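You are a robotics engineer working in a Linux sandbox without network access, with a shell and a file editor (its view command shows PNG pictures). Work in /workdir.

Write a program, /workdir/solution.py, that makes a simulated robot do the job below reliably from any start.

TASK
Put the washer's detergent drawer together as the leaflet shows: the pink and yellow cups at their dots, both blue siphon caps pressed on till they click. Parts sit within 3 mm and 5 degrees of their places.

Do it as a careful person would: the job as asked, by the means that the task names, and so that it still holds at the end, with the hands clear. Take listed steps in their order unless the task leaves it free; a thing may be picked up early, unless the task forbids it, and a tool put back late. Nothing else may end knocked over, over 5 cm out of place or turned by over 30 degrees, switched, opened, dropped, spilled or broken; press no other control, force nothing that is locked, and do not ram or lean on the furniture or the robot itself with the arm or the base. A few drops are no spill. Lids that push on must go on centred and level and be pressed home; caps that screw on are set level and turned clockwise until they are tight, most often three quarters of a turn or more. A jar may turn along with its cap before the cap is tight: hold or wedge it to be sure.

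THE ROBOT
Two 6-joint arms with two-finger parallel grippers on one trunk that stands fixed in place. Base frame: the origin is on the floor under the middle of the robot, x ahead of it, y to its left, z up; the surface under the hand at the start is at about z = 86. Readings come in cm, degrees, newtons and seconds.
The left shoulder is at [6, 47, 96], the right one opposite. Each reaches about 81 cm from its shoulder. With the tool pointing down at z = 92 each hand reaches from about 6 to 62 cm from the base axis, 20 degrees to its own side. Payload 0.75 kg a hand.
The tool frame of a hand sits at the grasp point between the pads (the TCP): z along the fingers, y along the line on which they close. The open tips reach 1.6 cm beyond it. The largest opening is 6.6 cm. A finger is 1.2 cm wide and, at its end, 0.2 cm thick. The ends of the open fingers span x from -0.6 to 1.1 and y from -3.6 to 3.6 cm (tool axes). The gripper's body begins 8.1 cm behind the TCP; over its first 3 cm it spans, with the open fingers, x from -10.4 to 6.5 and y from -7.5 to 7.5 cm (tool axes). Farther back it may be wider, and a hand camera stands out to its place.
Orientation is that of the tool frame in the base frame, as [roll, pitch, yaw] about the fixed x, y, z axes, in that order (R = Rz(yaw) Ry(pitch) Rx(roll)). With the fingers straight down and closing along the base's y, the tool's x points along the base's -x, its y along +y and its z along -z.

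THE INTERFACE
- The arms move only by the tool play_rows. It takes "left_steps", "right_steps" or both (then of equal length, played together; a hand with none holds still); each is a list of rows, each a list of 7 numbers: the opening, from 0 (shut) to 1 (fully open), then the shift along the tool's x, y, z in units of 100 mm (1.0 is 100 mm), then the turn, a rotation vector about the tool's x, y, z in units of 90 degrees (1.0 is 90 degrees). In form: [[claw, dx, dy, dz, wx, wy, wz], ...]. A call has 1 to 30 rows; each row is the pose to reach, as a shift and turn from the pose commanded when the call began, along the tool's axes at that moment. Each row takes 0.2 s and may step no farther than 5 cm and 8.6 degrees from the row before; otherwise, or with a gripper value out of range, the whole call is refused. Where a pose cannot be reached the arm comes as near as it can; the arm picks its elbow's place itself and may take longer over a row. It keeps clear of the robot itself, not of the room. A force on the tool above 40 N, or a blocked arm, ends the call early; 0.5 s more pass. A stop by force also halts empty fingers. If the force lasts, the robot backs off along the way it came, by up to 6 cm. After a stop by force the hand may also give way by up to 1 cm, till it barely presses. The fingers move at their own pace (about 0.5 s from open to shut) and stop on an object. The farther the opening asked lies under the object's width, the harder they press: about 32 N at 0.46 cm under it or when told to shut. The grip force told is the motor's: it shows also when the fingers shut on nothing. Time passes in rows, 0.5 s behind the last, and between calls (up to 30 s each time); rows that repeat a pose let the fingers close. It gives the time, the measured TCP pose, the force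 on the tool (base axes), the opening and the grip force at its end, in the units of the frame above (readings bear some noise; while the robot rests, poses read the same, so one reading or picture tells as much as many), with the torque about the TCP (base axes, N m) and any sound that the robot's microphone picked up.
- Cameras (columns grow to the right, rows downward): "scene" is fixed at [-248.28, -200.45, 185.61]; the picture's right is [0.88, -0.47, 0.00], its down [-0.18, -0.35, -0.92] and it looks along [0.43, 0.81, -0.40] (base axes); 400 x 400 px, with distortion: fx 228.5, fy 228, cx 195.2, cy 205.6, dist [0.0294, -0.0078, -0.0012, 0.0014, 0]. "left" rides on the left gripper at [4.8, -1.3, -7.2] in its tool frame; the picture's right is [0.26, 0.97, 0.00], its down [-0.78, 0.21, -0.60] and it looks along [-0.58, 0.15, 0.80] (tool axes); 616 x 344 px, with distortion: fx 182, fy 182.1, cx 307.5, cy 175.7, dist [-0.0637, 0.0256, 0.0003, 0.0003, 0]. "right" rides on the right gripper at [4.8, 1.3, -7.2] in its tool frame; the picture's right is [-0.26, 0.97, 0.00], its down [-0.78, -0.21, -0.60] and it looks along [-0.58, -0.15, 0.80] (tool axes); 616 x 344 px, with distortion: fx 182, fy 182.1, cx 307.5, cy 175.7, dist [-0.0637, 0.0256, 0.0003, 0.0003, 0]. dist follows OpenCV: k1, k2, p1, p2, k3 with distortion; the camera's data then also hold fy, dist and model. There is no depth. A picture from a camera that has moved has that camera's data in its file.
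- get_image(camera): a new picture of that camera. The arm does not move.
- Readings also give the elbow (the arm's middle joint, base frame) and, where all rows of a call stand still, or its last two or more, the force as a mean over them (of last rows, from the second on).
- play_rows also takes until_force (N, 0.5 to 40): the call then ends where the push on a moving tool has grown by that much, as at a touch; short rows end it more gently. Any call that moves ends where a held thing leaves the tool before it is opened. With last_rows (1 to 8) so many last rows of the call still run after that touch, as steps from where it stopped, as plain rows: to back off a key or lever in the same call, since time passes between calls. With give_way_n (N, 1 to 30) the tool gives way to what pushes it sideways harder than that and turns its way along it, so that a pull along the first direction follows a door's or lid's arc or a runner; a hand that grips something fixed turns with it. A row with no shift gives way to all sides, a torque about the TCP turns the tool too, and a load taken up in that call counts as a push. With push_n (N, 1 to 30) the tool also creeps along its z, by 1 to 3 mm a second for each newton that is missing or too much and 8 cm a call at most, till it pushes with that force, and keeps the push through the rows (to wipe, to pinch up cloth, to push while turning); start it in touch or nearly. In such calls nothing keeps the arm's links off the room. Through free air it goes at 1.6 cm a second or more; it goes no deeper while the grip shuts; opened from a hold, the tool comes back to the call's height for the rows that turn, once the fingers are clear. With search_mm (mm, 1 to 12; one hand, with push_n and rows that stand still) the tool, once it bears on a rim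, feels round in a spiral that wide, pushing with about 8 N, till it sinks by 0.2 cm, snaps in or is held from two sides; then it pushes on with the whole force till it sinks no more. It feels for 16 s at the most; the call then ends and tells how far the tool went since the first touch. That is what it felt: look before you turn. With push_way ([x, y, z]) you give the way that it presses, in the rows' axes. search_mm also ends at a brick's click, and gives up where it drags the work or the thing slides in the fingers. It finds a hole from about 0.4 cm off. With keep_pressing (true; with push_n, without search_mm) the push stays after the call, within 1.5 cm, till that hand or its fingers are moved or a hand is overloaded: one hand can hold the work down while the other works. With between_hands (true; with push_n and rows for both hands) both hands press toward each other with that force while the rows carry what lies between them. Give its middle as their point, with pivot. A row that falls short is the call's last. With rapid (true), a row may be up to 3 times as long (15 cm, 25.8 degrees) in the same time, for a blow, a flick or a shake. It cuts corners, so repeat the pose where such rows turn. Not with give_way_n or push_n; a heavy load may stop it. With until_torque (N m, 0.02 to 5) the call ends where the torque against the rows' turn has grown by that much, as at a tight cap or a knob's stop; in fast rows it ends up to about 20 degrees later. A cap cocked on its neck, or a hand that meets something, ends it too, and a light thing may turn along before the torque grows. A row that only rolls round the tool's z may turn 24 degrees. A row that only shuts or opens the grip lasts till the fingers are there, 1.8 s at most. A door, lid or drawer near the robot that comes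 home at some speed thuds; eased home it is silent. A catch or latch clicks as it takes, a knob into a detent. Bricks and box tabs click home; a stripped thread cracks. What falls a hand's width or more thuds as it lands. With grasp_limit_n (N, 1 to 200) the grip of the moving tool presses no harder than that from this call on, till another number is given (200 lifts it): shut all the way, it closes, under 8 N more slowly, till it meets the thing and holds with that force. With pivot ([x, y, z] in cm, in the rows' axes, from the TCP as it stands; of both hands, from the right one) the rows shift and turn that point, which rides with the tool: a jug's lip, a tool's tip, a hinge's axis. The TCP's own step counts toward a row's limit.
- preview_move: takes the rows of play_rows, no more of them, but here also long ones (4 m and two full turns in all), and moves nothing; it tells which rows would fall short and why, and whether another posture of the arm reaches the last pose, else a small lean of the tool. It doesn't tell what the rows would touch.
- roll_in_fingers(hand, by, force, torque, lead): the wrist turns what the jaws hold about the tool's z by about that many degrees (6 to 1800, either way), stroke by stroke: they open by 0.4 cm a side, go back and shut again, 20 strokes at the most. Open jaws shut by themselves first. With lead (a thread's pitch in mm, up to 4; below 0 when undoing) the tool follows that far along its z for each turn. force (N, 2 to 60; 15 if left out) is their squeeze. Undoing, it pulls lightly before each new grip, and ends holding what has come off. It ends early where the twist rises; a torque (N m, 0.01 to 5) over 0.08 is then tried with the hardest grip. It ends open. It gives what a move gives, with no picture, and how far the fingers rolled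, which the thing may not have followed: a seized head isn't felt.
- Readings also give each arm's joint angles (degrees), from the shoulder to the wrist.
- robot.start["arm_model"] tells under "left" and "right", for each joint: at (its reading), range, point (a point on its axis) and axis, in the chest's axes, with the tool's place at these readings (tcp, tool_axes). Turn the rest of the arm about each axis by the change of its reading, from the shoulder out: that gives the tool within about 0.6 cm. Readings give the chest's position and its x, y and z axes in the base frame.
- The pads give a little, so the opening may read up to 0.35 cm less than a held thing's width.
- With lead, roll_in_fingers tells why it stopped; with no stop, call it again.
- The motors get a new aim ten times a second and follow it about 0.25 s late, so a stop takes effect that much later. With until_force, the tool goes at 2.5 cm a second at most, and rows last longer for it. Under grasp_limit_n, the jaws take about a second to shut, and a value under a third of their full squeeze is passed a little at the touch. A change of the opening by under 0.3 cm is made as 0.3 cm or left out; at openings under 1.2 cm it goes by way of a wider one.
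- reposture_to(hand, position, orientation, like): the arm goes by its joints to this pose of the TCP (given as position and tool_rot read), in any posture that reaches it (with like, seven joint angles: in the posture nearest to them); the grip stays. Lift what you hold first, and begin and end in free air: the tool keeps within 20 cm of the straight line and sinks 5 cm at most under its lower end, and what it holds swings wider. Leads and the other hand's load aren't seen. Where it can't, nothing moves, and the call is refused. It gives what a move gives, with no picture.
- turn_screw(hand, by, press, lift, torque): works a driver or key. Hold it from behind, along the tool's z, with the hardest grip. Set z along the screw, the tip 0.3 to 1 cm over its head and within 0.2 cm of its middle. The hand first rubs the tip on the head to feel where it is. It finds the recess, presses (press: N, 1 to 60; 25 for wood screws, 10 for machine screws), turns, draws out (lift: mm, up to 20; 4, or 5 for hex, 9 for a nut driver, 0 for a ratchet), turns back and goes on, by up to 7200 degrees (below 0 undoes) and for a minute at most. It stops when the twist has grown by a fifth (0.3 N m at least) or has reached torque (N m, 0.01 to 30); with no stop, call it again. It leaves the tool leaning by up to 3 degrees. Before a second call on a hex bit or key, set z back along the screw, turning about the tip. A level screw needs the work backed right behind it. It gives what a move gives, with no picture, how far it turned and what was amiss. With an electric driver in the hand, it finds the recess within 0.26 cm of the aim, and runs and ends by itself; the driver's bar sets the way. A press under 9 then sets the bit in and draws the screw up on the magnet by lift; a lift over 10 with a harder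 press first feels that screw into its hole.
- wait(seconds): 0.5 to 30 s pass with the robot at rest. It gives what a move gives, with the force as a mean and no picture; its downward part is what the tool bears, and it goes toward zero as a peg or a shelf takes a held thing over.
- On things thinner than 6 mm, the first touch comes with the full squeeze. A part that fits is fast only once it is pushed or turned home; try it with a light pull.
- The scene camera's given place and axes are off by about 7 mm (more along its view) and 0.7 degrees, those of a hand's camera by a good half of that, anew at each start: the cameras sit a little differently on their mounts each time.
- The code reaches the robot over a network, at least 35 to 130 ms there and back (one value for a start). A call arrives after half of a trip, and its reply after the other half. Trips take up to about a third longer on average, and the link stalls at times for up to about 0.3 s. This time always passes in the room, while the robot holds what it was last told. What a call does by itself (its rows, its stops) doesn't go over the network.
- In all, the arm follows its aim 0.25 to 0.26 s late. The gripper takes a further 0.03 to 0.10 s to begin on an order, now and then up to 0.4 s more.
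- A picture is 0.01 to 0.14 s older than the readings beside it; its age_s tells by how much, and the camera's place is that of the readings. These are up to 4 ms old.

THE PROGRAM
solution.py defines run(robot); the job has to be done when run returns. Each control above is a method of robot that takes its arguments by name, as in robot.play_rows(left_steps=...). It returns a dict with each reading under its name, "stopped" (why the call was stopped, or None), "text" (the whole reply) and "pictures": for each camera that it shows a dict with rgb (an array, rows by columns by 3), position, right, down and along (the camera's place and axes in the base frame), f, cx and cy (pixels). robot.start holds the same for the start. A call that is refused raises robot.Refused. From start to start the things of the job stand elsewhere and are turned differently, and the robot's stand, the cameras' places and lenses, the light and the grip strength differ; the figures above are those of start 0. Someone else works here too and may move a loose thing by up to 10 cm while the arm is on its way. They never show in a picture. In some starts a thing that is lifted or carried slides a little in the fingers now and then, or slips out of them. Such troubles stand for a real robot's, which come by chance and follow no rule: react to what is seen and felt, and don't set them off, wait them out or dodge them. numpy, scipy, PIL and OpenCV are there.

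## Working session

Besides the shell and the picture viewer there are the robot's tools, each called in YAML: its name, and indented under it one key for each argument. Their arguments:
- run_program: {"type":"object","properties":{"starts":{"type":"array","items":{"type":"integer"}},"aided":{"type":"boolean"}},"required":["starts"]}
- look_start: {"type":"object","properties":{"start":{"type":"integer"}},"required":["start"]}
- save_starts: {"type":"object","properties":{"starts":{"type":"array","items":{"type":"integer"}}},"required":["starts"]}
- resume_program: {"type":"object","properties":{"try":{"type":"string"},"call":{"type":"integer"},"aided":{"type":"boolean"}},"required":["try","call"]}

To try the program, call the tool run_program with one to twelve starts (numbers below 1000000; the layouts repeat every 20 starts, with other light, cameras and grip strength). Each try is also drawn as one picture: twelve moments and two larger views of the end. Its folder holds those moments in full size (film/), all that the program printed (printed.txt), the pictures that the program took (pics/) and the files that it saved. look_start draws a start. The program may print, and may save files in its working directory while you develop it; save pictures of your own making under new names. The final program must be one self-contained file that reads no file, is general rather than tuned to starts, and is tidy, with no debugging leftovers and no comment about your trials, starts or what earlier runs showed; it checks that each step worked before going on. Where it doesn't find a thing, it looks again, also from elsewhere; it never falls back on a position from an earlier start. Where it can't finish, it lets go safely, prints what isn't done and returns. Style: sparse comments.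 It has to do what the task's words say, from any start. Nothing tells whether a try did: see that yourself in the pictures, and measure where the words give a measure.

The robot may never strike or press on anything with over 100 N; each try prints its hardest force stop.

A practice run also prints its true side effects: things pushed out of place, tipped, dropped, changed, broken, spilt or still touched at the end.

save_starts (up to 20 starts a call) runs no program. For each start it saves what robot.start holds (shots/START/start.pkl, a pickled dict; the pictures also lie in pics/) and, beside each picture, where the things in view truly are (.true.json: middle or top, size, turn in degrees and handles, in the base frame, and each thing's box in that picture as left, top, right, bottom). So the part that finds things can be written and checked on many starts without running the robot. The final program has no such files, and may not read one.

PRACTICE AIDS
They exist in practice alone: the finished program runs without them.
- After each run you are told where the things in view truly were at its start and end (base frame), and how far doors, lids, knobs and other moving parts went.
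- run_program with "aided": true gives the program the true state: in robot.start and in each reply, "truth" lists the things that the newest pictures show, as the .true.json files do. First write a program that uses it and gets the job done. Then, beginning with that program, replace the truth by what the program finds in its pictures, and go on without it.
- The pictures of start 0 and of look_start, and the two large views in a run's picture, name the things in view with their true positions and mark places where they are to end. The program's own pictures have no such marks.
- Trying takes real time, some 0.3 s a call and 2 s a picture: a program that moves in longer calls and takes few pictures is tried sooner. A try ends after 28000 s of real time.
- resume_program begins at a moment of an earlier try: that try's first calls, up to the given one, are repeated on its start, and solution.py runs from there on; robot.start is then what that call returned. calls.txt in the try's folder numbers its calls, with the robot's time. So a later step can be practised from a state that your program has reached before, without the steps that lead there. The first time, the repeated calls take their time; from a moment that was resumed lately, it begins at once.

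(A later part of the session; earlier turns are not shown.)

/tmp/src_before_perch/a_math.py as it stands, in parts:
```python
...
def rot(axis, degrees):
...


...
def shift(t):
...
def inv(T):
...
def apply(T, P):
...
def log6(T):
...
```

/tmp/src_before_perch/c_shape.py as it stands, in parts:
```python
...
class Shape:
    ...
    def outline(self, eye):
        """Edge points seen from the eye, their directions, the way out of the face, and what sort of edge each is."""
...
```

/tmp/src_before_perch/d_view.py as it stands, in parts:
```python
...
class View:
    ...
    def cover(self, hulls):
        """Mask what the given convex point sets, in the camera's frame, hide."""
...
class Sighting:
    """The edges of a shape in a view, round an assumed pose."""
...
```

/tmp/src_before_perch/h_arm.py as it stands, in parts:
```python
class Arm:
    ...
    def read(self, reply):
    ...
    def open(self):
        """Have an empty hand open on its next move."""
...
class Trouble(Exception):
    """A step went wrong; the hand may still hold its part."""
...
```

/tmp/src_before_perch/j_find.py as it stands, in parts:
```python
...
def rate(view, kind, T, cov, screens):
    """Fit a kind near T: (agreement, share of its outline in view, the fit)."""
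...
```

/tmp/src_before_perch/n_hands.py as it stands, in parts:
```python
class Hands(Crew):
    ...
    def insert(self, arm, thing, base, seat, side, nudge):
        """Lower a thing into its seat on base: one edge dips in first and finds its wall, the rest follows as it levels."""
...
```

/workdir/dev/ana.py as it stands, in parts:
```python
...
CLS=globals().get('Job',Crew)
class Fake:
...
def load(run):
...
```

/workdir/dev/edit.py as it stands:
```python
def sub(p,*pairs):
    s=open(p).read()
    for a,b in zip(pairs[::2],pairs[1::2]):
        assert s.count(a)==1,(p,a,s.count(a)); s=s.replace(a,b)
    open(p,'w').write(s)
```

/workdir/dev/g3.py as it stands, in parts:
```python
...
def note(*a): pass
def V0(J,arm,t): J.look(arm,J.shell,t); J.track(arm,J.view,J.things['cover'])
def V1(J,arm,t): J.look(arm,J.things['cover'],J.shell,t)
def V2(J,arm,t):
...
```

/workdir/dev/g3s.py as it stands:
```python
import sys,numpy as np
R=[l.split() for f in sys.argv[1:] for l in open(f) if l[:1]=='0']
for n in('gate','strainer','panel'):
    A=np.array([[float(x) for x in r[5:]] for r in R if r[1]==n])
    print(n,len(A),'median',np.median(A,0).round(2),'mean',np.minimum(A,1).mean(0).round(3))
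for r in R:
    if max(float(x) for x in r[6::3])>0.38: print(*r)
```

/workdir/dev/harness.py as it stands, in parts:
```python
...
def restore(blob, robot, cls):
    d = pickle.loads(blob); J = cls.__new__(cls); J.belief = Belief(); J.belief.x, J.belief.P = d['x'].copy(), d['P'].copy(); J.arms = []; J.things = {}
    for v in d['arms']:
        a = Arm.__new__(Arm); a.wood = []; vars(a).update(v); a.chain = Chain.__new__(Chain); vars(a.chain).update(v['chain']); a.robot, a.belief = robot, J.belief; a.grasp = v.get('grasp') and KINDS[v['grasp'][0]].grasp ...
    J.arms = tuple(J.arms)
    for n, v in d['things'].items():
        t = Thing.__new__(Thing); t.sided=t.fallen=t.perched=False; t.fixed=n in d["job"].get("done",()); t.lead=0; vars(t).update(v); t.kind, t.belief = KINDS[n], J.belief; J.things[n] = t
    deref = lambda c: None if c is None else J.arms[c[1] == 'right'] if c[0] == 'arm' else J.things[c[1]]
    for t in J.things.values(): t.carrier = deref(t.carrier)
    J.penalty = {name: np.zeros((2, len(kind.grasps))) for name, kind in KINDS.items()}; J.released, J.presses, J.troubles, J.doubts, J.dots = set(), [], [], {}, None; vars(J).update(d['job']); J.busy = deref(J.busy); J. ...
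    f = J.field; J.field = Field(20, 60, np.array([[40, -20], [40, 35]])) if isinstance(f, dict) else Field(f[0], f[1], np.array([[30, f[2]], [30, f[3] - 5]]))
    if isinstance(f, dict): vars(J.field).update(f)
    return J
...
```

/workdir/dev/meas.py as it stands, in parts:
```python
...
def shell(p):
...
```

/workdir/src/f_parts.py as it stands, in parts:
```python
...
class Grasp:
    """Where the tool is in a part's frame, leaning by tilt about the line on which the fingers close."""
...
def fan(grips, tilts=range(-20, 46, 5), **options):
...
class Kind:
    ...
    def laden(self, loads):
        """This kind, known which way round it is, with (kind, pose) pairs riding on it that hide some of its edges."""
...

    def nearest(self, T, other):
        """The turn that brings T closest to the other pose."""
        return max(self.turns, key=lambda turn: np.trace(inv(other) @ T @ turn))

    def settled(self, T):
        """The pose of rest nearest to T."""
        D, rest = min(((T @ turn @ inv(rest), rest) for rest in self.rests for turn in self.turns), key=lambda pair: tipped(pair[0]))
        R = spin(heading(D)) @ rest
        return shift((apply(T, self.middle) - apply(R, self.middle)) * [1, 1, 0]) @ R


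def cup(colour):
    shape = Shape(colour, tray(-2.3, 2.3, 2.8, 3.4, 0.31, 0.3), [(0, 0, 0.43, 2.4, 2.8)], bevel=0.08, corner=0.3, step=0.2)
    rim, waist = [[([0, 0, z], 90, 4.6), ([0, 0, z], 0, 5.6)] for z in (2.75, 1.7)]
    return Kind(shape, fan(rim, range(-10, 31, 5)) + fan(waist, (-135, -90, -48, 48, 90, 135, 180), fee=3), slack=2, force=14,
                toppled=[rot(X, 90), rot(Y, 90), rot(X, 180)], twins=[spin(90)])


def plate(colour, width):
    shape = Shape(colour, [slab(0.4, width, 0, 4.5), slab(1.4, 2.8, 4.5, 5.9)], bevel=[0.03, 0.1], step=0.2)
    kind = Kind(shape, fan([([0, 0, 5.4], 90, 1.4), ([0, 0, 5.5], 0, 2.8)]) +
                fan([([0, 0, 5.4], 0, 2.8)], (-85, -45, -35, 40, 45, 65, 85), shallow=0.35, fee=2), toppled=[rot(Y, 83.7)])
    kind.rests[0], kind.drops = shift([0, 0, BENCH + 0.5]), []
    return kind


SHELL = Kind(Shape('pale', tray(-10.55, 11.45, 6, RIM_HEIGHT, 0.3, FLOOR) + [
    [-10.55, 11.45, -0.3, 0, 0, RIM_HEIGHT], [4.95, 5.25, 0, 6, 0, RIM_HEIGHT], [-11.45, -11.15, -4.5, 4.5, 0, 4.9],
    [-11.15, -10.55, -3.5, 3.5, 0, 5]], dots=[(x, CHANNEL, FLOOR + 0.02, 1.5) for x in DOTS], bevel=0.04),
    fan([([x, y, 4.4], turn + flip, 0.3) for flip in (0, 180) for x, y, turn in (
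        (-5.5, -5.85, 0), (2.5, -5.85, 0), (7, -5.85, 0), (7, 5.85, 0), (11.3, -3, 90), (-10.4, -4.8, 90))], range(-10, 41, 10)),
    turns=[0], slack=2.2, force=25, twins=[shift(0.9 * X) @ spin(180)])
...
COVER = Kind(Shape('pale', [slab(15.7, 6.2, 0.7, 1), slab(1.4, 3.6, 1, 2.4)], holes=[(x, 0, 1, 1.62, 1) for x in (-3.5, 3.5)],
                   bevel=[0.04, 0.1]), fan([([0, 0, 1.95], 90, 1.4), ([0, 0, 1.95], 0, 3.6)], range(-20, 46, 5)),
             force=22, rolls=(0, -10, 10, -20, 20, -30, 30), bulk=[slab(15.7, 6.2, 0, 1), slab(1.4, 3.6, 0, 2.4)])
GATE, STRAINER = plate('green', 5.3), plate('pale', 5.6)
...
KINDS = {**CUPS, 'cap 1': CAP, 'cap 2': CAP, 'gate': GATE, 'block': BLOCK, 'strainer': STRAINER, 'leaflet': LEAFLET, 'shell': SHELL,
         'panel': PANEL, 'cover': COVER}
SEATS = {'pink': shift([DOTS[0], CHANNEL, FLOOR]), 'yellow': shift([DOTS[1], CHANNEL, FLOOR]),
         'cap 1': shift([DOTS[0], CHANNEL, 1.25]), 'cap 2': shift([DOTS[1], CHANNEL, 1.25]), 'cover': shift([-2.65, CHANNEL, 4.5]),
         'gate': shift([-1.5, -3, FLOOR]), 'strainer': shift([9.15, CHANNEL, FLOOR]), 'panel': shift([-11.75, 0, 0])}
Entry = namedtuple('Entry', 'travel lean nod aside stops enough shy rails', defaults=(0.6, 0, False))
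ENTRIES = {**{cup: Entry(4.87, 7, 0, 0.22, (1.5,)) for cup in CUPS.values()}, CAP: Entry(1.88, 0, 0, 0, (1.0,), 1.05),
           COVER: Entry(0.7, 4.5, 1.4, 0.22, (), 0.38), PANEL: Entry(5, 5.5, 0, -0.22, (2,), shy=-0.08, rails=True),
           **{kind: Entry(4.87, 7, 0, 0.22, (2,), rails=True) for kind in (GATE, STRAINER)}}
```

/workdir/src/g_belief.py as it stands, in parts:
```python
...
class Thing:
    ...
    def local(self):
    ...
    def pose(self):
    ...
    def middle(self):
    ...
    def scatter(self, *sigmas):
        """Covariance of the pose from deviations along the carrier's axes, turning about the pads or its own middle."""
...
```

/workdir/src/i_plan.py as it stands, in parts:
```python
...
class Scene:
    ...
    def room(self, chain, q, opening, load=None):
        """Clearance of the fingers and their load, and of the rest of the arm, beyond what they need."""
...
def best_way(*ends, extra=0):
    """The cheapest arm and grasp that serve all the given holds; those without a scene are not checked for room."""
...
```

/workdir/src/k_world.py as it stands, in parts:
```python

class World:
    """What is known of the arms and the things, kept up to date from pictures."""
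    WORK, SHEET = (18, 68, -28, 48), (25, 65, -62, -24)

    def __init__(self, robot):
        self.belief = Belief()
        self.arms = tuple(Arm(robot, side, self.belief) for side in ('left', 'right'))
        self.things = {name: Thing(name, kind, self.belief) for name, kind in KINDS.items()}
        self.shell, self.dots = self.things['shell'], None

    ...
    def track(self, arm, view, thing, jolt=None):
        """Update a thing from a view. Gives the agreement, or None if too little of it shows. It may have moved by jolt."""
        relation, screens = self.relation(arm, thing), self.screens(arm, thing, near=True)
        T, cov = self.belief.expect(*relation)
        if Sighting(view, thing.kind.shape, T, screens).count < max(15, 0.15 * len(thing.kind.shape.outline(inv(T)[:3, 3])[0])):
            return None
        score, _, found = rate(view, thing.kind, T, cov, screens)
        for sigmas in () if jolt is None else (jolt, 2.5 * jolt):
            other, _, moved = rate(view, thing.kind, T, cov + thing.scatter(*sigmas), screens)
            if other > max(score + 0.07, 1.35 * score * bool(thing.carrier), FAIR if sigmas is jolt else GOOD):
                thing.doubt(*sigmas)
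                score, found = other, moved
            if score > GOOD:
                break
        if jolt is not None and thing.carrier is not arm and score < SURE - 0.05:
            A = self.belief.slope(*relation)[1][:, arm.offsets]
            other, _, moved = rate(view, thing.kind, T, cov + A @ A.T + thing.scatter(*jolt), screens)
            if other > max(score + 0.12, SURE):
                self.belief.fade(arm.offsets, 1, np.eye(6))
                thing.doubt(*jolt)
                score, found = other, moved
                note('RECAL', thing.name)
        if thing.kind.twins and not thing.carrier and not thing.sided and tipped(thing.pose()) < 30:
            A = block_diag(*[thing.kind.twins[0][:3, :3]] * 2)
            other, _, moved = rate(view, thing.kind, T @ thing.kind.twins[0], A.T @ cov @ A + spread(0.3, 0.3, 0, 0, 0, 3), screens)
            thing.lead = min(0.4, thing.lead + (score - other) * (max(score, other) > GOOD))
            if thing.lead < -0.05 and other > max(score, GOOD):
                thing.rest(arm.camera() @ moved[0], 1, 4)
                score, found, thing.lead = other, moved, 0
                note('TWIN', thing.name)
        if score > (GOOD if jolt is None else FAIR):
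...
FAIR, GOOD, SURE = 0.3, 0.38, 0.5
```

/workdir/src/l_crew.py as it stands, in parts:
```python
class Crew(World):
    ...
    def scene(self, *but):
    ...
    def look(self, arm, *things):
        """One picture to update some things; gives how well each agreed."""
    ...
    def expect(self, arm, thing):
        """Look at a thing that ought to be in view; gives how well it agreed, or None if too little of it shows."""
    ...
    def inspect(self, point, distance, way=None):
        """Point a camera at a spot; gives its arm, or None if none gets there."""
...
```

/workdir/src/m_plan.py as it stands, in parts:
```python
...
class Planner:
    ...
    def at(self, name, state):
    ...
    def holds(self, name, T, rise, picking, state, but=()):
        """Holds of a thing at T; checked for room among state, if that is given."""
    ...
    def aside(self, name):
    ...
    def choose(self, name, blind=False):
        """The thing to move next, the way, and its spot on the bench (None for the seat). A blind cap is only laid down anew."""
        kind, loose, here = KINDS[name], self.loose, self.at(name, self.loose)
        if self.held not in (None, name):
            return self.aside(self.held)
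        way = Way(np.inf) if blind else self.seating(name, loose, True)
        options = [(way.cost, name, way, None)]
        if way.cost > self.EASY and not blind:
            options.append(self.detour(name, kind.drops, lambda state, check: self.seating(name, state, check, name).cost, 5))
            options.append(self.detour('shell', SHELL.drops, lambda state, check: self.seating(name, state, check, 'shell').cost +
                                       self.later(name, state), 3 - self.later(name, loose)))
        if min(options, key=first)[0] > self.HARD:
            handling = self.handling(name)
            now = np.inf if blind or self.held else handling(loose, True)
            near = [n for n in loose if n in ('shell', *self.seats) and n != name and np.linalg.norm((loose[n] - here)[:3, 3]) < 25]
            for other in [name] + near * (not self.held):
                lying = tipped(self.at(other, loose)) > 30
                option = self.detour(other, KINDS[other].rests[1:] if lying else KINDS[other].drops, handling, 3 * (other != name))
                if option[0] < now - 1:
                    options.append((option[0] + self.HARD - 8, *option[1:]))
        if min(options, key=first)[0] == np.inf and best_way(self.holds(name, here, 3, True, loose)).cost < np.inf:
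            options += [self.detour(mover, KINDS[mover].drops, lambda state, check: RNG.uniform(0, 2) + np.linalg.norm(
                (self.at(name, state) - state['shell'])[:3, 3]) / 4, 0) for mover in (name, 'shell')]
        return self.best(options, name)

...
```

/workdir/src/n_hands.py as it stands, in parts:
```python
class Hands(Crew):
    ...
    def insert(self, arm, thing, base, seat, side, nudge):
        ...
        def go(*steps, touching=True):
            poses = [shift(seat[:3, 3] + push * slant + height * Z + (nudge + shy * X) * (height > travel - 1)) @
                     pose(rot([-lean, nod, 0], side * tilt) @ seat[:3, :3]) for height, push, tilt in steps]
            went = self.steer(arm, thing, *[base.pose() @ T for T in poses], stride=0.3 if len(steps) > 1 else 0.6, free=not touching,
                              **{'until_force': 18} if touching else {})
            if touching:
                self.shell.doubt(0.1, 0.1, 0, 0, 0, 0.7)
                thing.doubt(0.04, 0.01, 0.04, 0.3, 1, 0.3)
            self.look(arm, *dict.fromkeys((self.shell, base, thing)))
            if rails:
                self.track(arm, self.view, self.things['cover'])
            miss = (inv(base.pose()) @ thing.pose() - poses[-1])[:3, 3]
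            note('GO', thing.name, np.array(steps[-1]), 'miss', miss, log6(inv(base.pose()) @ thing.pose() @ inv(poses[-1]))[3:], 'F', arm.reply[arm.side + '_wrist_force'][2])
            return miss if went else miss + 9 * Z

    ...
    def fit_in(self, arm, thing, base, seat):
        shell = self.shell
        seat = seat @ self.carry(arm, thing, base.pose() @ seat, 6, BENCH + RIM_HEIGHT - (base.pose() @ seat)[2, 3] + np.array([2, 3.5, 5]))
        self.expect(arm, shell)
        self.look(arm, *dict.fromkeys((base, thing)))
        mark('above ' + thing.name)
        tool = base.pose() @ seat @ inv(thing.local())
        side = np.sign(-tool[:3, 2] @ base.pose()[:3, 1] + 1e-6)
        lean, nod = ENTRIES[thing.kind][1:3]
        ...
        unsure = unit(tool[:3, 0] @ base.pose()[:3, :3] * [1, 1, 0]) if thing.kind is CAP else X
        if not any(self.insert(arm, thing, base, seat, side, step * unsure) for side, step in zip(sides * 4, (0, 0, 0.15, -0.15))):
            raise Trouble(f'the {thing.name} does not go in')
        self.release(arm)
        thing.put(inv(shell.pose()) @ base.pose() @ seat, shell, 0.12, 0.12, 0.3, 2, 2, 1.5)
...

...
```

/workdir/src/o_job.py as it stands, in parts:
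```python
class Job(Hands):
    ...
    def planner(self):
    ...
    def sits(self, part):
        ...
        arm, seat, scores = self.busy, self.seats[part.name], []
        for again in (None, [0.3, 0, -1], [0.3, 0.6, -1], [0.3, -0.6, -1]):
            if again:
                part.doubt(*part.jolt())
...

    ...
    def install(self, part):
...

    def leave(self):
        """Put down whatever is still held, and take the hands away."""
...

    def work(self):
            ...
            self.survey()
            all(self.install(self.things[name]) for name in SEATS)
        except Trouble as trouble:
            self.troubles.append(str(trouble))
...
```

```bash
cd /workdir && cat src/c_shape.py; sed -n '/^class Sighting/,$p' src/d_view.py
```

```text
def hidden(P, eye, boxes):
    """Which points have one of the boxes between them and the eye."""
    d = (eye - P + 1e-9)[:, None]
    a, b = (boxes[:, 0::2] + 0.01 - P[:, None]) / d, (boxes[:, 1::2] - 0.01 - P[:, None]) / d
    near, far = np.minimum(a, b).max(2), np.maximum(a, b).min(2)
    return ((far > np.maximum(near, 0)) & (near < 1)).any(1)


def gap_to(P, boxes):
    """Signed distance from each point to the nearest box."""
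    d = np.maximum(boxes[:, 0::2] - P[:, None], P[:, None] - boxes[:, 1::2])
    return (np.linalg.norm(np.maximum(d, 0), axis=2) + np.minimum(d.max(2), 0)).min(1)


def slab(x, y, z0, z1):
    return [-x / 2, x / 2, -y / 2, y / 2, z0, z1]


def tray(x0, x1, y, height, wall, floor):
    return [[x0, x1, -y, wall - y, 0, height], [x0, x1, y - wall, y, 0, height], [x0, x0 + wall, -y, y, 0, height],
            [x1 - wall, x1, -y, y, 0, height], [x0, x1, -y, y, 0, floor]]


class Shape:
    """Boxes, upright cylinders (x, y, radius, z0, z1) and circles (x, y, z, radius), with samples of their edges."""

    def __init__(self, colour, boxes=(), posts=(), holes=(), dots=(), bevel=0.05, corner=0, step=0.3):
        self.colour = colour
        cores = [[x - 0.7 * r, x + 0.7 * r, y - 0.7 * r, y + 0.7 * r, a, b] for x, y, r, a, b in posts]
        self.boxes = np.array([*boxes, *cores], float)
        self.low, self.high = self.boxes[:, 0::2].min(0), self.boxes[:, 1::2].max(0)
        rows = []

        def add(P, along, n1, n2, radius, kind):
            rows.append(np.hstack([np.broadcast_to(v, P.shape) for v in (P, along, n1, n2)] + [np.tile([radius, kind], (len(P), 1))]))

        def circle(x, y, z, r, sign, up, radius, kind):
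            t = np.linspace(0, 2 * np.pi, max(16, int(6.3 * r / step)), endpoint=False)[:, None]
            out = np.cos(t) * X + np.sin(t) * Y
            add([x, y, z] + r * out, np.cross(Z, out), sign * out, up * Z, radius, kind)

        axes = np.eye(3)
        for box, radius in zip(np.reshape(boxes, (-1, 3, 2)), np.broadcast_to(bevel, len(boxes))):
            for a, i, j in ((0, 1, 2), (1, 2, 0), (2, 0, 1)):
                run = np.arange(box[a, 0] + radius + 0.12, box[a, 1] - radius - 0.08, step)[:, None]
                for si, sj in ((0, 0), (0, 1), (1, 0), (1, 1)):
                    P = run * axes[a] + box[i, si] * axes[i] + box[j, sj] * axes[j]
                    n1, n2 = axes[i] * (2 * si - 1), axes[j] * (2 * sj - 1)
                    free = np.all([gap_to(P + 0.03 * d, self.boxes) > 0 for d in (n1 - n2, n2 - n1, n1 + n2)], 0)
                    add(P[free], axes[a], n1, n2, max(radius, corner * (a == 2)), 0)
        for x, y, r, z0, z1 in posts:
            circle(x, y, z1, r, 1, 1, 0.08, 0)
            circle(x, y, z0, r, 1, -1, 0.08, 0)
            for side in (1, -1):
                add([x, y, 0] + np.arange(z0 + 0.15, z1 - 0.1, step)[:, None] * Z, side * Z, 0, 0, r, 1)
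        for x, y, z, r, up in holes:
            circle(x, y, z, r, -1, up, 0, 2)
        for x, y, z, r in dots:
            circle(x, y, z, r, -1, 1, 0, 3)
        self.edges = np.vstack(rows)

    def outline(self, eye):
        """Edge points seen from the eye, their directions, the way out of the face, and what sort of edge each is."""
        E = self.edges
        P, along, n1, n2, radius, kind = E[:, :3], E[:, 3:6], E[:, 6:9], E[:, 9:12], E[:, 12:13], E[:, 13]
        look = eye - P
        f1, f2 = (look * n1).sum(1) > 0, (look * n2).sum(1) > 0
        side = unit(np.cross(along, look))
        side *= np.where((side * (n1 + n2)).sum(1) < 0, -1, 1)[:, None]
        crease = f1 & f2 & (kind < 3)
        Q = P + radius * (np.where(crease[:, None], 0.707 * (n1 + n2), side) - n1 - n2)
        seen = np.where(kind >= 2, f2, f1 | f2 | (kind == 1)) & ~hidden(np.where(kind[:, None] == 1, Q, P), eye, self.boxes)
        top = np.maximum(n1[:, 2], n2[:, 2]) > 0.5
        out = np.where((crease | (kind == 3))[:, None], np.where(n1[:, 2:] > 0.5, n2 - n1, n1 - n2 * (kind < 3)[:, None]), side)
        sort = np.where(kind == 3, DOT, np.where(crease, np.where(top, RIM, CREASE), OUTLINE))
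        return Q[seen], along[seen], out[seen], sort[seen], np.flatnonzero(seen)


OUTLINE, RIM, CREASE, DOT = range(4)
SWELL = 0.4
class Sighting:
    """The edges of a shape in a view, round an assumed pose."""

    def __init__(self, view, shape, T, screens=()):
        P, along, out, sort, index = shape.outline(inv(T)[:3, 3])
        C = apply(T, P)
        uv = view.project(C)
        tangent = view.project(apply(T, P + 0.02 * along)) - uv
        keep = view.open_at(uv[None])[0] & (C[:, 2] > 2) & (np.linalg.norm(tangent, axis=1) > 0.03)
        for S, boxes in screens:
            keep[keep] &= ~hidden(apply(inv(S), C[keep]), inv(S)[:3, 3], boxes)
        P, C, out, self.uv, self.sort, self.index = P[keep], C[keep], out[keep], uv[keep], sort[keep], index[keep]
        normal = unit(tangent[keep][:, ::-1] * [1, -1])
        self.normal = normal * np.where(((view.project(apply(T, P + 0.02 * out)) - self.uv) * normal).sum(1) < 0, -1, 1)[:, None]
        slope = np.stack([((view.project(C + 0.01 * T[:3, k]) - self.uv) * self.normal).sum(1) / 0.01 for k in range(3)], 1)
        self.J = np.hstack([slope, np.radians(np.cross(P, slope))])
        self.weight = np.minimum(np.linalg.norm(tangent[keep], axis=1) / 0.02 / 8, 1) * np.where(self.sort == CREASE, 0.4, 1)
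        self.view, self.colour, self.count = view, shape.colour, len(P)

    def scan(self, reach):
        self.reach = reach
        self.strength, self.offset = self.view.edges_across(self.uv, self.normal, self.sort, self.colour, reach)

    def search(self, mean, cov):
        """The change of pose that lays most of the outline on edges, by sampling from coarse to fine."""
        share, prior = self.weight / self.weight.sum(), np.linalg.inv(cov)
        bend, rows = self.J.T @ (share[:, None] * self.J), np.arange(self.count)
        trust = min(80, 0.8 * self.weight.sum())
        trials = np.vstack([mean, np.zeros(6), RNG.multivariate_normal(mean, 1.5 * cov, 800)])
        for blur in [b for b in (5, 3.5, 2.4) if b < self.reach / 3] + [1.7, 1.2, 0.9, 0.7]:
            bell = np.exp(-0.5 * (np.arange(-int(5 * blur), int(5 * blur) + 1) / (2 * blur)) ** 2)
            padded = np.pad(self.strength, ((0, 0), (len(bell) // 2,) * 2))
            field = np.max([v * padded[:, k:k + self.strength.shape[1]] for k, v in enumerate(bell)], 0)
            field[:, [0, -1]] = 0
            at = np.clip(2 * (trials @ self.J.T + self.reach) + 0.5, 0, field.shape[1] - 1).astype(int)
            score = trust * field[rows, at] @ share - 0.5 * (((trials - mean) @ prior) * (trials - mean)).sum(1)
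            best = trials[np.argsort(-score)[:50]]
            spread = np.linalg.inv(prior + 12 * bend / blur ** 2)
            trials = np.vstack([best, np.repeat(best, 10, 0) + RNG.multivariate_normal(np.zeros(6), (spread + spread.T) / 2, 500)])
        return best[0]

    def settle(self, mean, cov):
        """Robust least squares on the nearest edges: the change, the picture's information on it, the share of edges met."""
        J = np.c_[self.J, self.sort == OUTLINE]  # last unknown: by how many pixels blur swells the silhouette
        prior, mean, d = block_diag(np.linalg.inv(cov), SWELL ** -2), np.r_[mean, 0], np.zeros(7)
        for width in (1.2, 1.0, 0.8, 0.7, 0.7):
            miss = self.offset - (J @ d)[:, None]
            pull = self.strength * np.exp(-0.5 * (miss / width) ** 2)
            nearest = np.arange(self.count), pull.argmax(1)
            w = self.weight * pull[nearest]
            H = J.T @ (w[:, None] * J)
            g = J.T @ (w * self.offset[nearest])
            d = np.linalg.solve(H + prior, g + prior @ mean)
        self.met = pull[nearest]
        self.swell = d[6]
        share = H[:6, 6] / (H[6, 6] + prior[6, 6])
        return d[:6], H[:6, :6] - np.outer(share, H[6, :6]), g[:6] - share * g[6], w.sum() / self.weight.sum()


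def fit(view, shape, T0, cov, screens=()):
    """Fit a shape near T0. Gives the pose, the picture's information and pull there, and how well the edges agree."""
    T, cov = T0, (cov + cov.T) / 2 + 1e-8 * np.eye(6)
    seen = Sighting(view, shape, T, screens)
    if seen.count < 12:
        return None
    reach = int(np.clip(2.8 * np.sqrt(np.percentile(((seen.J @ cov) * seen.J).sum(1), 85)), 5, 45))
    for stage in ([reach, 8] if reach > 12 else [reach]) + [0, 0]:
        mean = log6(inv(T) @ T0)
        seen.scan(stage or 3)
        if stage:
            d = seen.search(mean, cov)
        else:
            d, H, g, quality = seen.settle(mean, cov)
            found = T, H, g, quality, seen
        T = T @ exp6(d)
        seen = Sighting(view, shape, T, screens)
        if seen.count < 12:
            return None
    return found
```

```bash
cd /workdir && cp -r src /tmp/src_before_lid && cat > /tmp/e.py <<'E'
import sys; sys.path.insert(0,'dev')
from edit import sub
sub('src/f_parts.py','''    def nearest(self, T, other):''','''    def joined(self, kind, offset):
        """This kind as it looks with another one fixed to it."""
        other = self.laden([(kind, shift(offset))])
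        other.shape.edges = np.vstack([self.shape.edges, kind.shape.edges + np.pad(offset, (0, 11))])
        return other

    def nearest(self, T, other):''')
sub('src/k_world.py','''        relation, screens = self.relation(arm, thing), self.screens(arm, thing, near=True)
        T, cov = self.belief.expect(*relation)
        if Sighting(view, thing.kind.shape, T, screens).count < max(15, 0.15 * len(thing.kind.shape.outline(inv(T)[:3, 3])[0])):
            return None
        score, _, found = rate(view, thing.kind, T, cov, screens)
''','''        kind, cover = thing.kind, self.things['cover']
        lid = [cover] * (thing is self.shell and cover.fixed and LID)
        if lid:
            kind = kind.joined(COVER, cover.local()[:3, 3] if LID == 1 else SEATS['cover'][:3, 3])
        relation, screens = self.relation(arm, thing), self.screens(arm, thing, *lid, near=True)
        T, cov = self.belief.expect(*relation)
        if Sighting(view, kind.shape, T, screens).count < max(15, 0.15 * len(kind.shape.outline(inv(T)[:3, 3])[0])):
            return None
        score, _, found = rate(view, kind, T, cov, screens)
''','rate(view, thing.kind, T, cov + thing.scatter(*sigmas), screens)','rate(view, kind, T, cov + thing.scatter(*sigmas), screens)',
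'rate(view, thing.kind, T, cov + A @ A.T','rate(view, kind, T, cov + A @ A.T',
'if thing.kind.twins and not thing.carrier','if kind.twins and not thing.carrier',
'class World:','LID = 1\nclass World:')
sub('dev/g3.py','VS=[','''def V3(J,arm,t):
    global LID; LID=1; J.look(arm,J.shell,t)
def V4(J,arm,t):
    global LID; LID=2; J.look(arm,J.shell,t)
VS=[''','def V0(J,arm,t): J.look','def V0(J,arm,t):\n    global LID; LID=0; J.look')
E
python3 /tmp/e.py; export OMP_NUM_THREADS=1; (timeout 560 python dev/g3.py V0,V3,V4 '029_*' '025_*' > /tmp/ga.txt 2>&1 &) ; timeout 560 python dev/g3.py V0,V3,V4 '027_*' '020_*' > /tmp/gb.txt 2>&1; sleep 5; python dev/g3s.py /tmp/ga.txt /tmp/gb.txt; tail -qn1 /tmp/ga.txt /tmp/gb.txt
```

```text
gate 42 median [0.09 0.13 0.11 0.08 0.11 0.1  0.06 0.11 0.1 ] mean [0.109 0.15  0.148 0.098 0.14  0.127 0.094 0.134 0.128]
strainer 41 median [0.05 0.08 0.11 0.05 0.08 0.11 0.05 0.07 0.11] mean [0.109 0.14  0.138 0.107 0.134 0.128 0.106 0.131 0.125]
panel 41 median [0.09 0.13 0.18 0.07 0.11 0.15 0.07 0.11 0.18] mean [0.141 0.179 0.227 0.082 0.121 0.206 0.082 0.125 0.229]
025_start63 strainer 2.8 30 6 2.48 2.66 0.19 2.68 2.75 0.13 2.23 2.90 0.13
025_start63 panel 1.4 25 4 2.09 2.28 0.16 0.09 0.12 0.21 0.16 0.26 0.28
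029_start77 gate 2.8 30 16 0.24 0.41 0.11 0.21 0.35 0.12 0.17 0.31 0.11
029_start77 gate 2.8 30 15 0.38 0.58 0.21 0.28 0.44 0.16 0.26 0.45 0.10
029_start80 gate 2.8 20 6 0.33 0.39 0.09 0.11 0.15 0.11 0.18 0.24 0.11
029_start85 panel 1.4 35 16 1.00 1.98 2.04 0.14 0.24 2.16 0.11 0.16 1.89
020_start43 strainer 2.8 -20 6 2.34 2.45 0.37 3.71 4.13 0.39 3.77 4.13 0.39
020_start44 gate 2.8 45 4 0.25 0.31 0.18 0.36 0.39 0.16 0.39 0.44 0.11
027_start64 gate 1.4 45 10 0.15 0.23 0.48 0.28 0.46 0.35 0.19 0.41 0.50
029_start95 panel 1.4 35 5 0.15 0.16 0.23 0.15 0.17 0.29 0.07 0.10 0.21
027_start72 panel 1.4 0 4 0.12 0.19 0.36 0.08 0.15 0.26 0.07 0.14 0.27
```

```bash
cd /workdir
sed -n '/^class Holds/,$p' src/i_plan.py; grep -n "^PAD\|^NARROW\|RELEASE =" src/*.py; grep -h "GO \(gate\|strainer\) \[0 0 0\]" runs/02[0579]_*/notes.txt | sed 's/.*miss \[ *\([-0-9.]*\).*/\1/' | sort -n | tr '\n' ' '
```

```text
class Holds:
    """The ways in which arms can hold a part at a pose and lift it by rise; cost is by arm, grasp and variant."""

    def __init__(self, arms, kind, T, rise, picking, scene=None, options=None):
        self.grasps = options or kind.grasps
        level, tools, extra = variants(kind, tuple(self.grasps), kind.rolls if picking else (0,))
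        self.arms, self.tools, self.slack = arms, T @ tools, NARROW if picking else RELEASE
        self.scene = scene.plus((kind, T)) if scene and picking else scene
        self.low, self.high = [np.array([arm.chain.solve(shift(h * Z) @ self.tools) for arm in arms]) for h in (0, rise)]
        slope, lean = np.abs((T @ level)[..., 2, 1]), np.degrees(np.arccos(np.clip(-self.tools[..., 2, 2], -1, 1)))
        self.cost = np.array([arm.chain.strain(a) + arm.chain.strain(b) for arm, a, b in zip(arms, self.low, self.high)]) / 2
        fits = (slope < (0.8 if picking and kind.leans else 0.25)) & (lean < np.where(self.tools[..., 2, 0] > 0, 50, 61))
        self.cost += np.where(fits, (lean / 35) ** 2 + np.minimum(60 * slope ** 2, 6) + extra, np.inf)
        self.bound, self.checked = self.cost.min(2), {}

    def check(self, a, g):
        """Raise the bound for an arm and grasp to the cost of its best variant that keeps clear; gives that tool pose."""
        if (a, g) not in self.checked:
            best, chain, opening = (np.inf, None), self.arms[a].chain, self.grasps[g].width + self.slack
            for v in np.argsort(self.cost[a, g]):
                if self.cost[a, g, v] >= best[0]:
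                    break
                fingers, body = self.scene.room(chain, self.low[a, g, v], opening)
                cost = self.cost[a, g, v] + 2 * max(0, 1.2 - body) + 2 * max(0, 0.3 - fingers)
                if min(fingers, body) > 0 and cost < best[0] and min(self.scene.room(chain, self.high[a, g, v], opening)) > 0:
                    best = cost, self.tools[g, v]
            self.bound[a, g], self.checked[a, g] = best
        return self.checked[a, g]


class Held:
    """The one hold of a part that is in a hand already."""

    def __init__(self, arms, kind):
        self.arms, self.grasps, self.scene, self.checked = arms, kind.grasps, None, {}
        self.bound = np.array([[0 if arm.grasp is grasp else np.inf for grasp in self.grasps] for arm in arms])


Way = namedtuple('Way', 'cost arm grasp tools', defaults=[None] * 3)


def best_way(*ends, extra=0):
    """The cheapest arm and grasp that serve all the given holds; those without a scene are not checked for room."""
    while True:
        total = sum(end.bound for end in ends) + extra
        a, g = np.unravel_index(total.argmin(), total.shape)
        if total[a, g] == np.inf:
            return Way(np.inf)
        unchecked = [end for end in ends if end.scene and (a, g) not in end.checked]
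        if not unchecked:
            return Way(total[a, g], ends[0].arms[a], ends[0].grasps[g], [end.checked.get((a, g)) for end in ends])
        unchecked[0].check(a, g)
src/e_hand.py:3:PAD = np.array([0.35, 0, 0.95])
-1.41 -0.7 -0.66 -0.65 -0.39 -0.39 -0.34 -0.25 -0.24 -0.19 -0.17 -0.16 -0.16 -0.13 -0.13 -0.1 -0.1 -0.08 -0.08 -0.08 -0.06 -0.04 -0.03 -0.03 -0.01 -0.01 0. 0. 0.01 0.02 0.03 0.03 0.06 0.07 0.07 0.07 0.08 0.08 0.08 0.08 0.09 0.1 0.11 0.11 0.11 0.11 0.11 0.12 0.12 0.12 0.14 0.14 0.14 0.14 0.14 0.15 0.15 0.17 0.19 0.23 0.24 0.26 0.28 0.29 0.29 0.3 0.35 0.41 0.42 0.57 0.61 0.63 0.64 0.68 0.7 0.72 0.75 0.77 0.8 0.89 1.52 
```

```bash
cd /workdir && cat > /tmp/e.py <<'E'
import sys; sys.path.insert(0,'dev')
from edit import sub
sub('src/k_world.py','''        kind, cover = thing.kind, self.things['cover']
        lid = [cover] * (thing is self.shell and cover.fixed and LID)
        if lid:
            kind = kind.joined(COVER, cover.local()[:3, 3] if LID == 1 else SEATS['cover'][:3, 3])
''','''        cover = self.things['cover']
        kind, *lid = (COVERED, cover) if thing is self.shell and cover.fixed else (thing.kind,)
''','LID = 1\nclass World:','class World:')
sub('src/f_parts.py','''Entry = namedtuple''','''COVERED = SHELL.joined(COVER, SEATS['cover'][:3, 3])
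Entry = namedtuple''',
'Entry(4.87, 7, 0, 0.22, (2,), rails=True)','Entry(4.87, 7, 0, 0.22, (3.25, 1.8), rails=True)',
'''shallow=0.35, fee=2), toppled=[rot(Y, 83.7)])
''','''shallow=0.35, fee=2) +
                [Grasp([-0.45, 0, 5.2], turn, 1.4, 90, twist, 0.35, 5) for turn in range(-18, 19, 9) for twist in (90, -90)],
                toppled=[rot(Y, 83.7)])
''','fan(waist, (-135, -90, -48, 48, 90, 135, 180), fee=3)','fan(waist, (-135, -105, -90, -75, -48, 48, 75, 90, 105, 135, 180), fee=3)')
sub('src/n_hands.py','''            if rails:
                self.track(arm, self.view, self.things['cover'])
''','',
'''        if not any(self.insert(arm, thing, base, seat, side, step * unsure) for side, step in zip(sides * 4, (0, 0, 0.15, -0.15))):
            raise Trouble(f'the {thing.name} does not go in')
''','''        for side, step in zip(sides * 4, (0, 0, 0.15, -0.15)):
            if self.insert(arm, thing, base, seat, side, step * unsure):
                break
            arm.grasp = thing.kind.grasp_like(inv(thing.local()), arm.grasp.width)
            if abs(arm.grasp.tilt) > 45:
                raise Trouble(f'the {thing.name} has turned in the fingers')
        else:
            raise Trouble(f'the {thing.name} does not go in')
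''')
sub('src/f_parts.py','''    def settled(self, T):''','''    def grasp_like(self, tool, width):
        """The grasp of this width that is nearest to a pose of the tool in the part's frame."""
        return max((grasp for grasp in self.grasps if grasp.width == width),
                   key=lambda grasp: max(np.trace(inv(tool) @ turn @ grasp.tool) for turn in self.turns))

    def settled(self, T):''')
sub('src/m_plan.py','''        if min(options, key=first)[0] == np.inf and best_way(''','''        if min(options, key=first)[0] == np.inf and self.held and not kind.drops:
            return self.aside(name)
        if min(options, key=first)[0] == np.inf and best_way(''')
sub('src/o_job.py','''        for again in (None, [0.3, 0, -1], [0.3, 0.6, -1], [0.3, -0.6, -1]):
''','''        for again in (None, [0.3, 0, -1], [0.3, 0.6, -1], [0.3, -0.6, -1])[part.kind in (GATE, STRAINER):]:
''','''    def leave(self):''','''    def review(self):
        """Look the whole drawer over, and take up again any part that no longer shows in its seat."""
        arm = self.inspect(self.shell.middle(), 22, -Z) or self.busy
        self.expect(arm, self.shell)
        for name in ('cover', 'gate', 'strainer', 'panel'):
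            part = self.things[name]
            score = self.track(arm, self.view, part)
            note('REVIEW', name, score)
            if score is not None and score < FAIR and name not in self.doubts:
                self.done.remove(name)
                self.released.discard(name)
                part.fixed = False
                self.install(part)
                return self.review()

    def leave(self):''',
'''            all(self.install(self.things[name]) for name in SEATS)
''','''            if all(self.install(self.things[name]) for name in SEATS):
                self.review()
''')
E
python3 /tmp/e.py; sed -i 's/^def V0(J,arm,t):/def V0(J,arm,t):/' dev/g3.py; sed -n '/^def variants/,/^class Holds/p' src/i_plan.py; cat dev/res.py; grep -h "SITS" runs/02[579]_*/notes.txt | awk '{n[$3]++; s[$3]=s[$3]" "$4} END{for(k in n) if(k=="strainer"||k=="panel"||k=="gate"||k=="cover") print k,s[k]}' | cut -c1-420
```

```text
def variants(kind, options, rolls):
    """For each grasp in every turn and roll: the level tool pose, the rolled one, and what the roll costs."""
    level = np.array([[turn @ g.tool for turn in kind.turns for _ in rolls] for g in options])
    tools = np.array([[turn @ (g.rolled(roll) if roll else g.tool) for turn in kind.turns for roll in rolls] for g in options])
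    return level, tools, np.tile(np.abs(rolls) / 4, len(kind.turns)) + [[g.fee] for g in options]


class Holds:
# usage: res.py RUN N [only]  -> solution.py that resumes at the last 'next' mark at or before call N
import pickle,sys,base64,zlib,subprocess,numpy as np
exec(open('dev/ana.py').read())
L=load(sys.argv[1]); m=[e for e in L if e['k']=='mark' and e['name'].startswith('next') and e['n']<=int(sys.argv[2])][-1]
blob=base64.b64encode(zlib.compress(m['state'])).decode()
only=sys.argv[3:] 
open('dev/x4.py','w').write(f'''
def body(J):
    all(J.install(J.things[n]) for n in {only or list(SEATS)!r} if n not in J.done)
    if not {only!r}: J.leave()
    print(J.done, J.troubles, J.doubts)
def run(robot):
    develop(robot, Job, body, ({blob!r}, {m['n']}))
''')
subprocess.run(['dev/build.sh','dev/harness.py','dev/x4.py']); print('resume at',m['n'],m['name'])
strainer  0.57 0.45 0.49 0.47 0.59 0.53 0.63 0.53 0.43 0.56 0.46 0.52 0.56 0.54 0.52 0.49 0.52 0.45 0.59 0.56 0.60 0.54 0.46 0.57 0.54 0.47 0.52 0.60 0.58 0.53 0.55 0.61
gate  0.63 0.53 0.57 0.43 0.46 0.40 0.49 0.54 0.47 0.74 0.65 0.36 0.64 0.52 0.53 0.63 0.69 0.64 0.60 0.45 0.49 0.63 0.65 0.75 0.70 0.66 0.51 0.53 0.01 0.02 0.01 0.47 0.78 0.83 0.51 0.64 0.72 0.66 0.59 0.80 0.77 0.76 0.47 0.86 0.83 0.72 0.55 0.83 0.79 0.78 0.48 0.70 0.64 0.72 0.48 0.65 0.68 0.72 0.42 0.73 0.64 0.65 0.42 0.83 0.79 0.67 0.47 0.67 0.67 0.71 0.47 0.69 0.72 0.63 0.46 0.67 0.63 0.73 0.52 0.69 0.71 0.69 0.58
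panel  0.47 0.51 0.62 0.66 0.65 0.59 0.56 0.47 0.49 0.46 0.31 0.75 0.55 0.58 0.66 0.73 0.71 0.66 0.45 0.41 0.61 0.62 0.47 0.56 0.52 0.61 0.60 0.67 0.62 0.48 0.51 0.44 0.56 0.68 0.50 0.49 0.60 0.67 0.66
cover  0.58 0.56 0.58 0.54 0.57 0.46 0.62 0.52 0.50 0.63 0.51 0.57 0.47 0.60 0.46 0.54 0.54 0.53 0.61 0.70 0.63 0.49 0.54 0.67 0.53 0.61 0.65 0.59 0.59
```

```bash
cd /workdir && cat > /tmp/e.py <<'E'
import sys; sys.path.insert(0,'dev')
from edit import sub
sub('src/o_job.py','''        for name in ('cover', 'gate', 'strainer', 'panel'):
            part = self.things[name]
            score = self.track(arm, self.view, part)
            note('REVIEW', name, score)
            if score is not None and score < FAIR and name not in self.doubts:
                self.done.remove(name)
                self.released.discard(name)
                part.fixed = False
                self.install(part)
                return self.review()
''','''        scores = {name: self.track(arm, self.view, self.things[name]) for name in ('cover', 'gate', 'strainer', 'panel')}
        note('REVIEW', *[x for item in scores.items() for x in item])
        for name, score in scores.items():
            if score is not None and score < FAIR:
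                self.done.remove(name)
                self.things[name].fixed = False
                self.install(self.things[name])
''')
sub('dev/harness.py',"    f = J.field;","    J.penalty = {n: p if p.shape[1] == len(KINDS[n].grasps) else np.zeros((2, len(KINDS[n].grasps))) for n, p in J.penalty.items()}\n    f = J.field;")
sub('dev/res.py',"    if not {only!r}: J.leave()","    if not {only!r}: J.review(); J.leave()")
E
python3 /tmp/e.py; python dev/res.py 029_start80 392
```

```text
resume at 392 next gate
```

resume_program:
  try: "029_start80"
  call: 392
  aided: true

```text
start 80: the program ran to its end; ended at 1422 s after 143 calls; force stops 0; side effects: none; picture: runs/030_start80/film.png
truly, at the start (base frame, cm): detergent drawer shell middle [48.5, 22.5, 88.6], turned 88.0 degrees; softener cup middle [34.9, 24.5, 87.7], turned 176.0 degrees; bleach cup middle [33.2, 16.6, 87.7], turned -88.0 degrees; liquid gate middle [36.2, -11.6, 89.4], turned -114.0 degrees; strainer plate middle [34.4, -15.8, 89.4], turned -114.0 degrees; cup cover middle [52.3, -8.6, 87.2], turned -95.0 degrees; front panel middle [44.2, -10.3, 89.5], turned 2.0 degrees; siphon cap middle [32.1, 9.7, 86.9], turned -28.0 degrees; siphon cap middle [36.7, -0.5, 86.9], turned -27.0 degrees; drying block middle [35.3, -13.7, 86.8], turned -114.0 degrees; thermometer button middle [60.0, 26.2, 87.9], slid to -0.0 (shut 0.0, open 0.4); bath thermometer middle [60.0, 30.6, 86.8], turned -90.0 degrees; denture middle [63.8, 12.2, 86.7], turned -75.0 degrees; detergent drawer leaflet middle [43.4, -43.7, 99.3], turned -90.0 degrees; water jug middle [63.6, 45.2, 94.0], turned -150.0 degrees; brush head middle [73.8, 20.0, 107.5], turned to -0.0 degrees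 (shut 0.0, open 360.0)
truly, at the end (base frame, cm): detergent drawer shell middle [31.1, 6.0, 88.6], turned 91.0 degrees; softener cup middle [28.3, -0.2, 88.1], turned 91.0 degrees; bleach cup middle [28.2, 6.8, 88.1], turned -89.0 degrees; liquid gate middle [34.1, 0.9, 86.9], turned -89.0 degrees; strainer plate middle [34.3, -15.8, 89.4], turned -114.0 degrees; cup cover middle [28.2, 3.2, 91.7], turned -89.0 degrees; front panel middle [44.2, -10.3, 89.5], turned 2.0 degrees; siphon cap middle [28.3, -0.2, 89.0], turned 51.0 degrees; siphon cap middle [28.2, 6.8, 89.0], turned 149.0 degrees; detergent drawer leaflet middle [43.4, -43.7, 99.3], turned -90.0 degrees; drying block middle [35.3, -13.7, 86.8], turned -114.0 degrees
truly, parts that move: thermometer button slides from 0 (shut) to 4 (open) mm: -0 at the start, -0 to -0 on the way, -0 at the end; brush head turns from 0 (shut) to 360 (open) degrees: -0 at the start, -0 to -0 on the way, -0 at the end; top middle right bench drawer slides from 0 (shut) to 368 (open) mm: 0 at the start, 0 to 0 on the way, 0 at the end
['pink', 'yellow', 'cap 1', 'cap 2', 'cover'] ['the pink slipped out', 'the yellow is not where it was', 'the cap 2 slipped out', 'the cover slipped out', 'the gate is not where it was', 'the grip on the gate missed', 'the grip on the gate missed', 'the gate is not where it was', 'no way to handle the gate', 'no way to handle the gate', 'no way to handle the gate', 'no way to handle the gate', 'no way to handle the gate', 'no way to handle the gate', 'no way to handle the gate', 'no way to handle the gate', 'no way to handle the gate', 'no way to handle the gate', 'no way to handle the gate', 'no way to handle the gate', 'no way to handle the gate'] {}
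```

```bash
cd /workdir && cat > dev/p1.py <<'E'
# p1.py RUN part : why no grasp at the end state
exec(open('dev/ana.py').read())
L=load(sys.argv[1]); name=sys.argv[2]; m=[e for e in L if e['k']=='mark' and (len(sys.argv)<4 or e['n']<=int(sys.argv[3]))][-1]
J=restore(m['state'],Fake(),CLS); p=J.things[name]; P=J.planner(); T=p.pose(); kind=p.kind
print('local',log6(inv(J.shell.pose())@T).round(1),'mid',apply(inv(J.shell.pose()),p.middle()).round(2))
H=P.holds(name,P.at(name,P.loose),3,True,P.loose)
for a,arm in enumerate(J.arms):
    for g,G in enumerate(kind.grasps):
        for v in range(H.cost.shape[2]):
            if H.cost[a,g,v]<np.inf:
                r=H.scene.room(arm.chain,H.low[a,g,v],G.width+H.slack); r2=H.scene.room(arm.chain,H.high[a,g,v],G.width+H.slack)
                if min(r)>-0.7: print(arm.side,g,G.width,G.tilt,v,round(H.cost[a,g,v],1),np.round(r,2),np.round(r2,2))
t=_time.time()
try: o=P.choose(name); print(o[0],o[1].cost,o[1].grasp.tilt,o[2] if o[2] is None else o[2][:3,3])
except Trouble as x: print(x)
print(_time.time()-t)
E
export OMP_NUM_THREADS=1; python dev/p1.py 030_start80 gate; grep -n "NARROW" src/*.py | head -2
```

```text
local [  -2.2   -3.1    0.4  118.5   -1.4 -135.3] mid [-5.16 -3.03  0.77]
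left 28 2.8 -85 1 3.5 [-0.51  2.4 ] [-0.07  2.4 ]
left 34 2.8 85 0 2.9 [-0.54  2.4 ] [-0.07  2.4 ]
left 35 1.4 90 0 8.5 [-0.24  0.78] [1.08 2.4 ]
left 36 1.4 90 0 8.7 [-0.22  2.4 ] [1.03 2.4 ]
left 37 1.4 90 0 7.0 [-0.17  2.16] [1.15 2.4 ]
left 38 1.4 90 0 7.0 [-0.16  2.4 ] [1.14 2.4 ]
left 39 1.4 90 0 6.3 [-0.1  2.4] [1.18 2.4 ]
left 40 1.4 90 0 6.3 [-0.1   2.21] [1.18 2.4 ]
left 41 1.4 90 0 6.2 [-0.19  1.73] [1.15 2.4 ]
left 42 1.4 90 0 6.2 [-0.17  1.27] [1.16 2.4 ]
left 43 1.4 90 0 6.4 [-0.5   0.96] [0.85 2.4 ]
left 44 1.4 90 0 6.4 [-0.46  0.68] [1.08 2.4 ]
right 27 2.8 45 0 1.5 [-0.4  -0.65] [-0.54 -0.57]
right 28 2.8 -85 1 2.2 [-0.51  2.4 ] [-0.07  2.4 ]
right 29 2.8 -45 1 3.5 [-0.2   0.66] [-0.28  2.29]
right 30 2.8 -35 1 4.8 [-0.33 -0.14] [-0.5   0.65]
right 33 2.8 65 0 2.8 [-0.47  1.24] [-0.1  2.4]
right 34 2.8 85 0 3.1 [-0.54  2.4 ] [-0.07  2.4 ]
right 37 1.4 90 0 8.1 [-0.17  2.16] [1.15 2.4 ]
right 38 1.4 90 0 8.4 [-0.16  2.4 ] [1.14 2.4 ]
right 39 1.4 90 0 6.8 [-0.1  2.4] [1.18 2.4 ]
right 40 1.4 90 0 6.9 [-0.1   2.21] [1.18 2.4 ]
right 41 1.4 90 0 6.4 [-0.19  1.73] [1.15 2.4 ]
right 42 1.4 90 0 6.4 [-0.17  1.27] [1.16 2.4 ]
right 43 1.4 90 0 6.5 [-0.5   0.96] [0.85 2.4 ]
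right 44 1.4 90 0 6.5 [-0.46  0.68] [1.08 2.4 ]
no way to handle the gate
30.356340885162354
src/e_hand.py:4:RELEASE, NARROW = 0.6, 0.9
src/i_plan.py:137:        self.arms, self.tools, self.slack = arms, T @ tools, NARROW if picking else RELEASE
```

```bash
cd /workdir && sed -i 's/Grasp(\[-0.45, 0, 5.2\], turn/Grasp([-0.6, 0, 5.2], turn/' src/f_parts.py; export OMP_NUM_THREADS=1; python dev/p1.py 030_start80 gate | tail -8; python dev/res.py 029_start80 392
```

```text
right 39 1.4 90 0 6.9 [0.05 2.4 ] [1.24 2.4 ]
right 40 1.4 90 0 7.0 [0.05 2.35] [1.24 2.4 ]
right 41 1.4 90 0 6.4 [-0.04  1.88] [1.2 2.4]
right 42 1.4 90 0 6.4 [-0.02  1.39] [1.2 2.4]
right 43 1.4 90 0 6.5 [-0.54  1.1 ] [0.95 2.4 ]
right 44 1.4 90 0 6.5 [-0.31  0.76] [1.16 2.4 ]
gate 12.544251554531282 90 [31.522 24.287 86.202]
31.568105697631836
resume at 392 next gate
```

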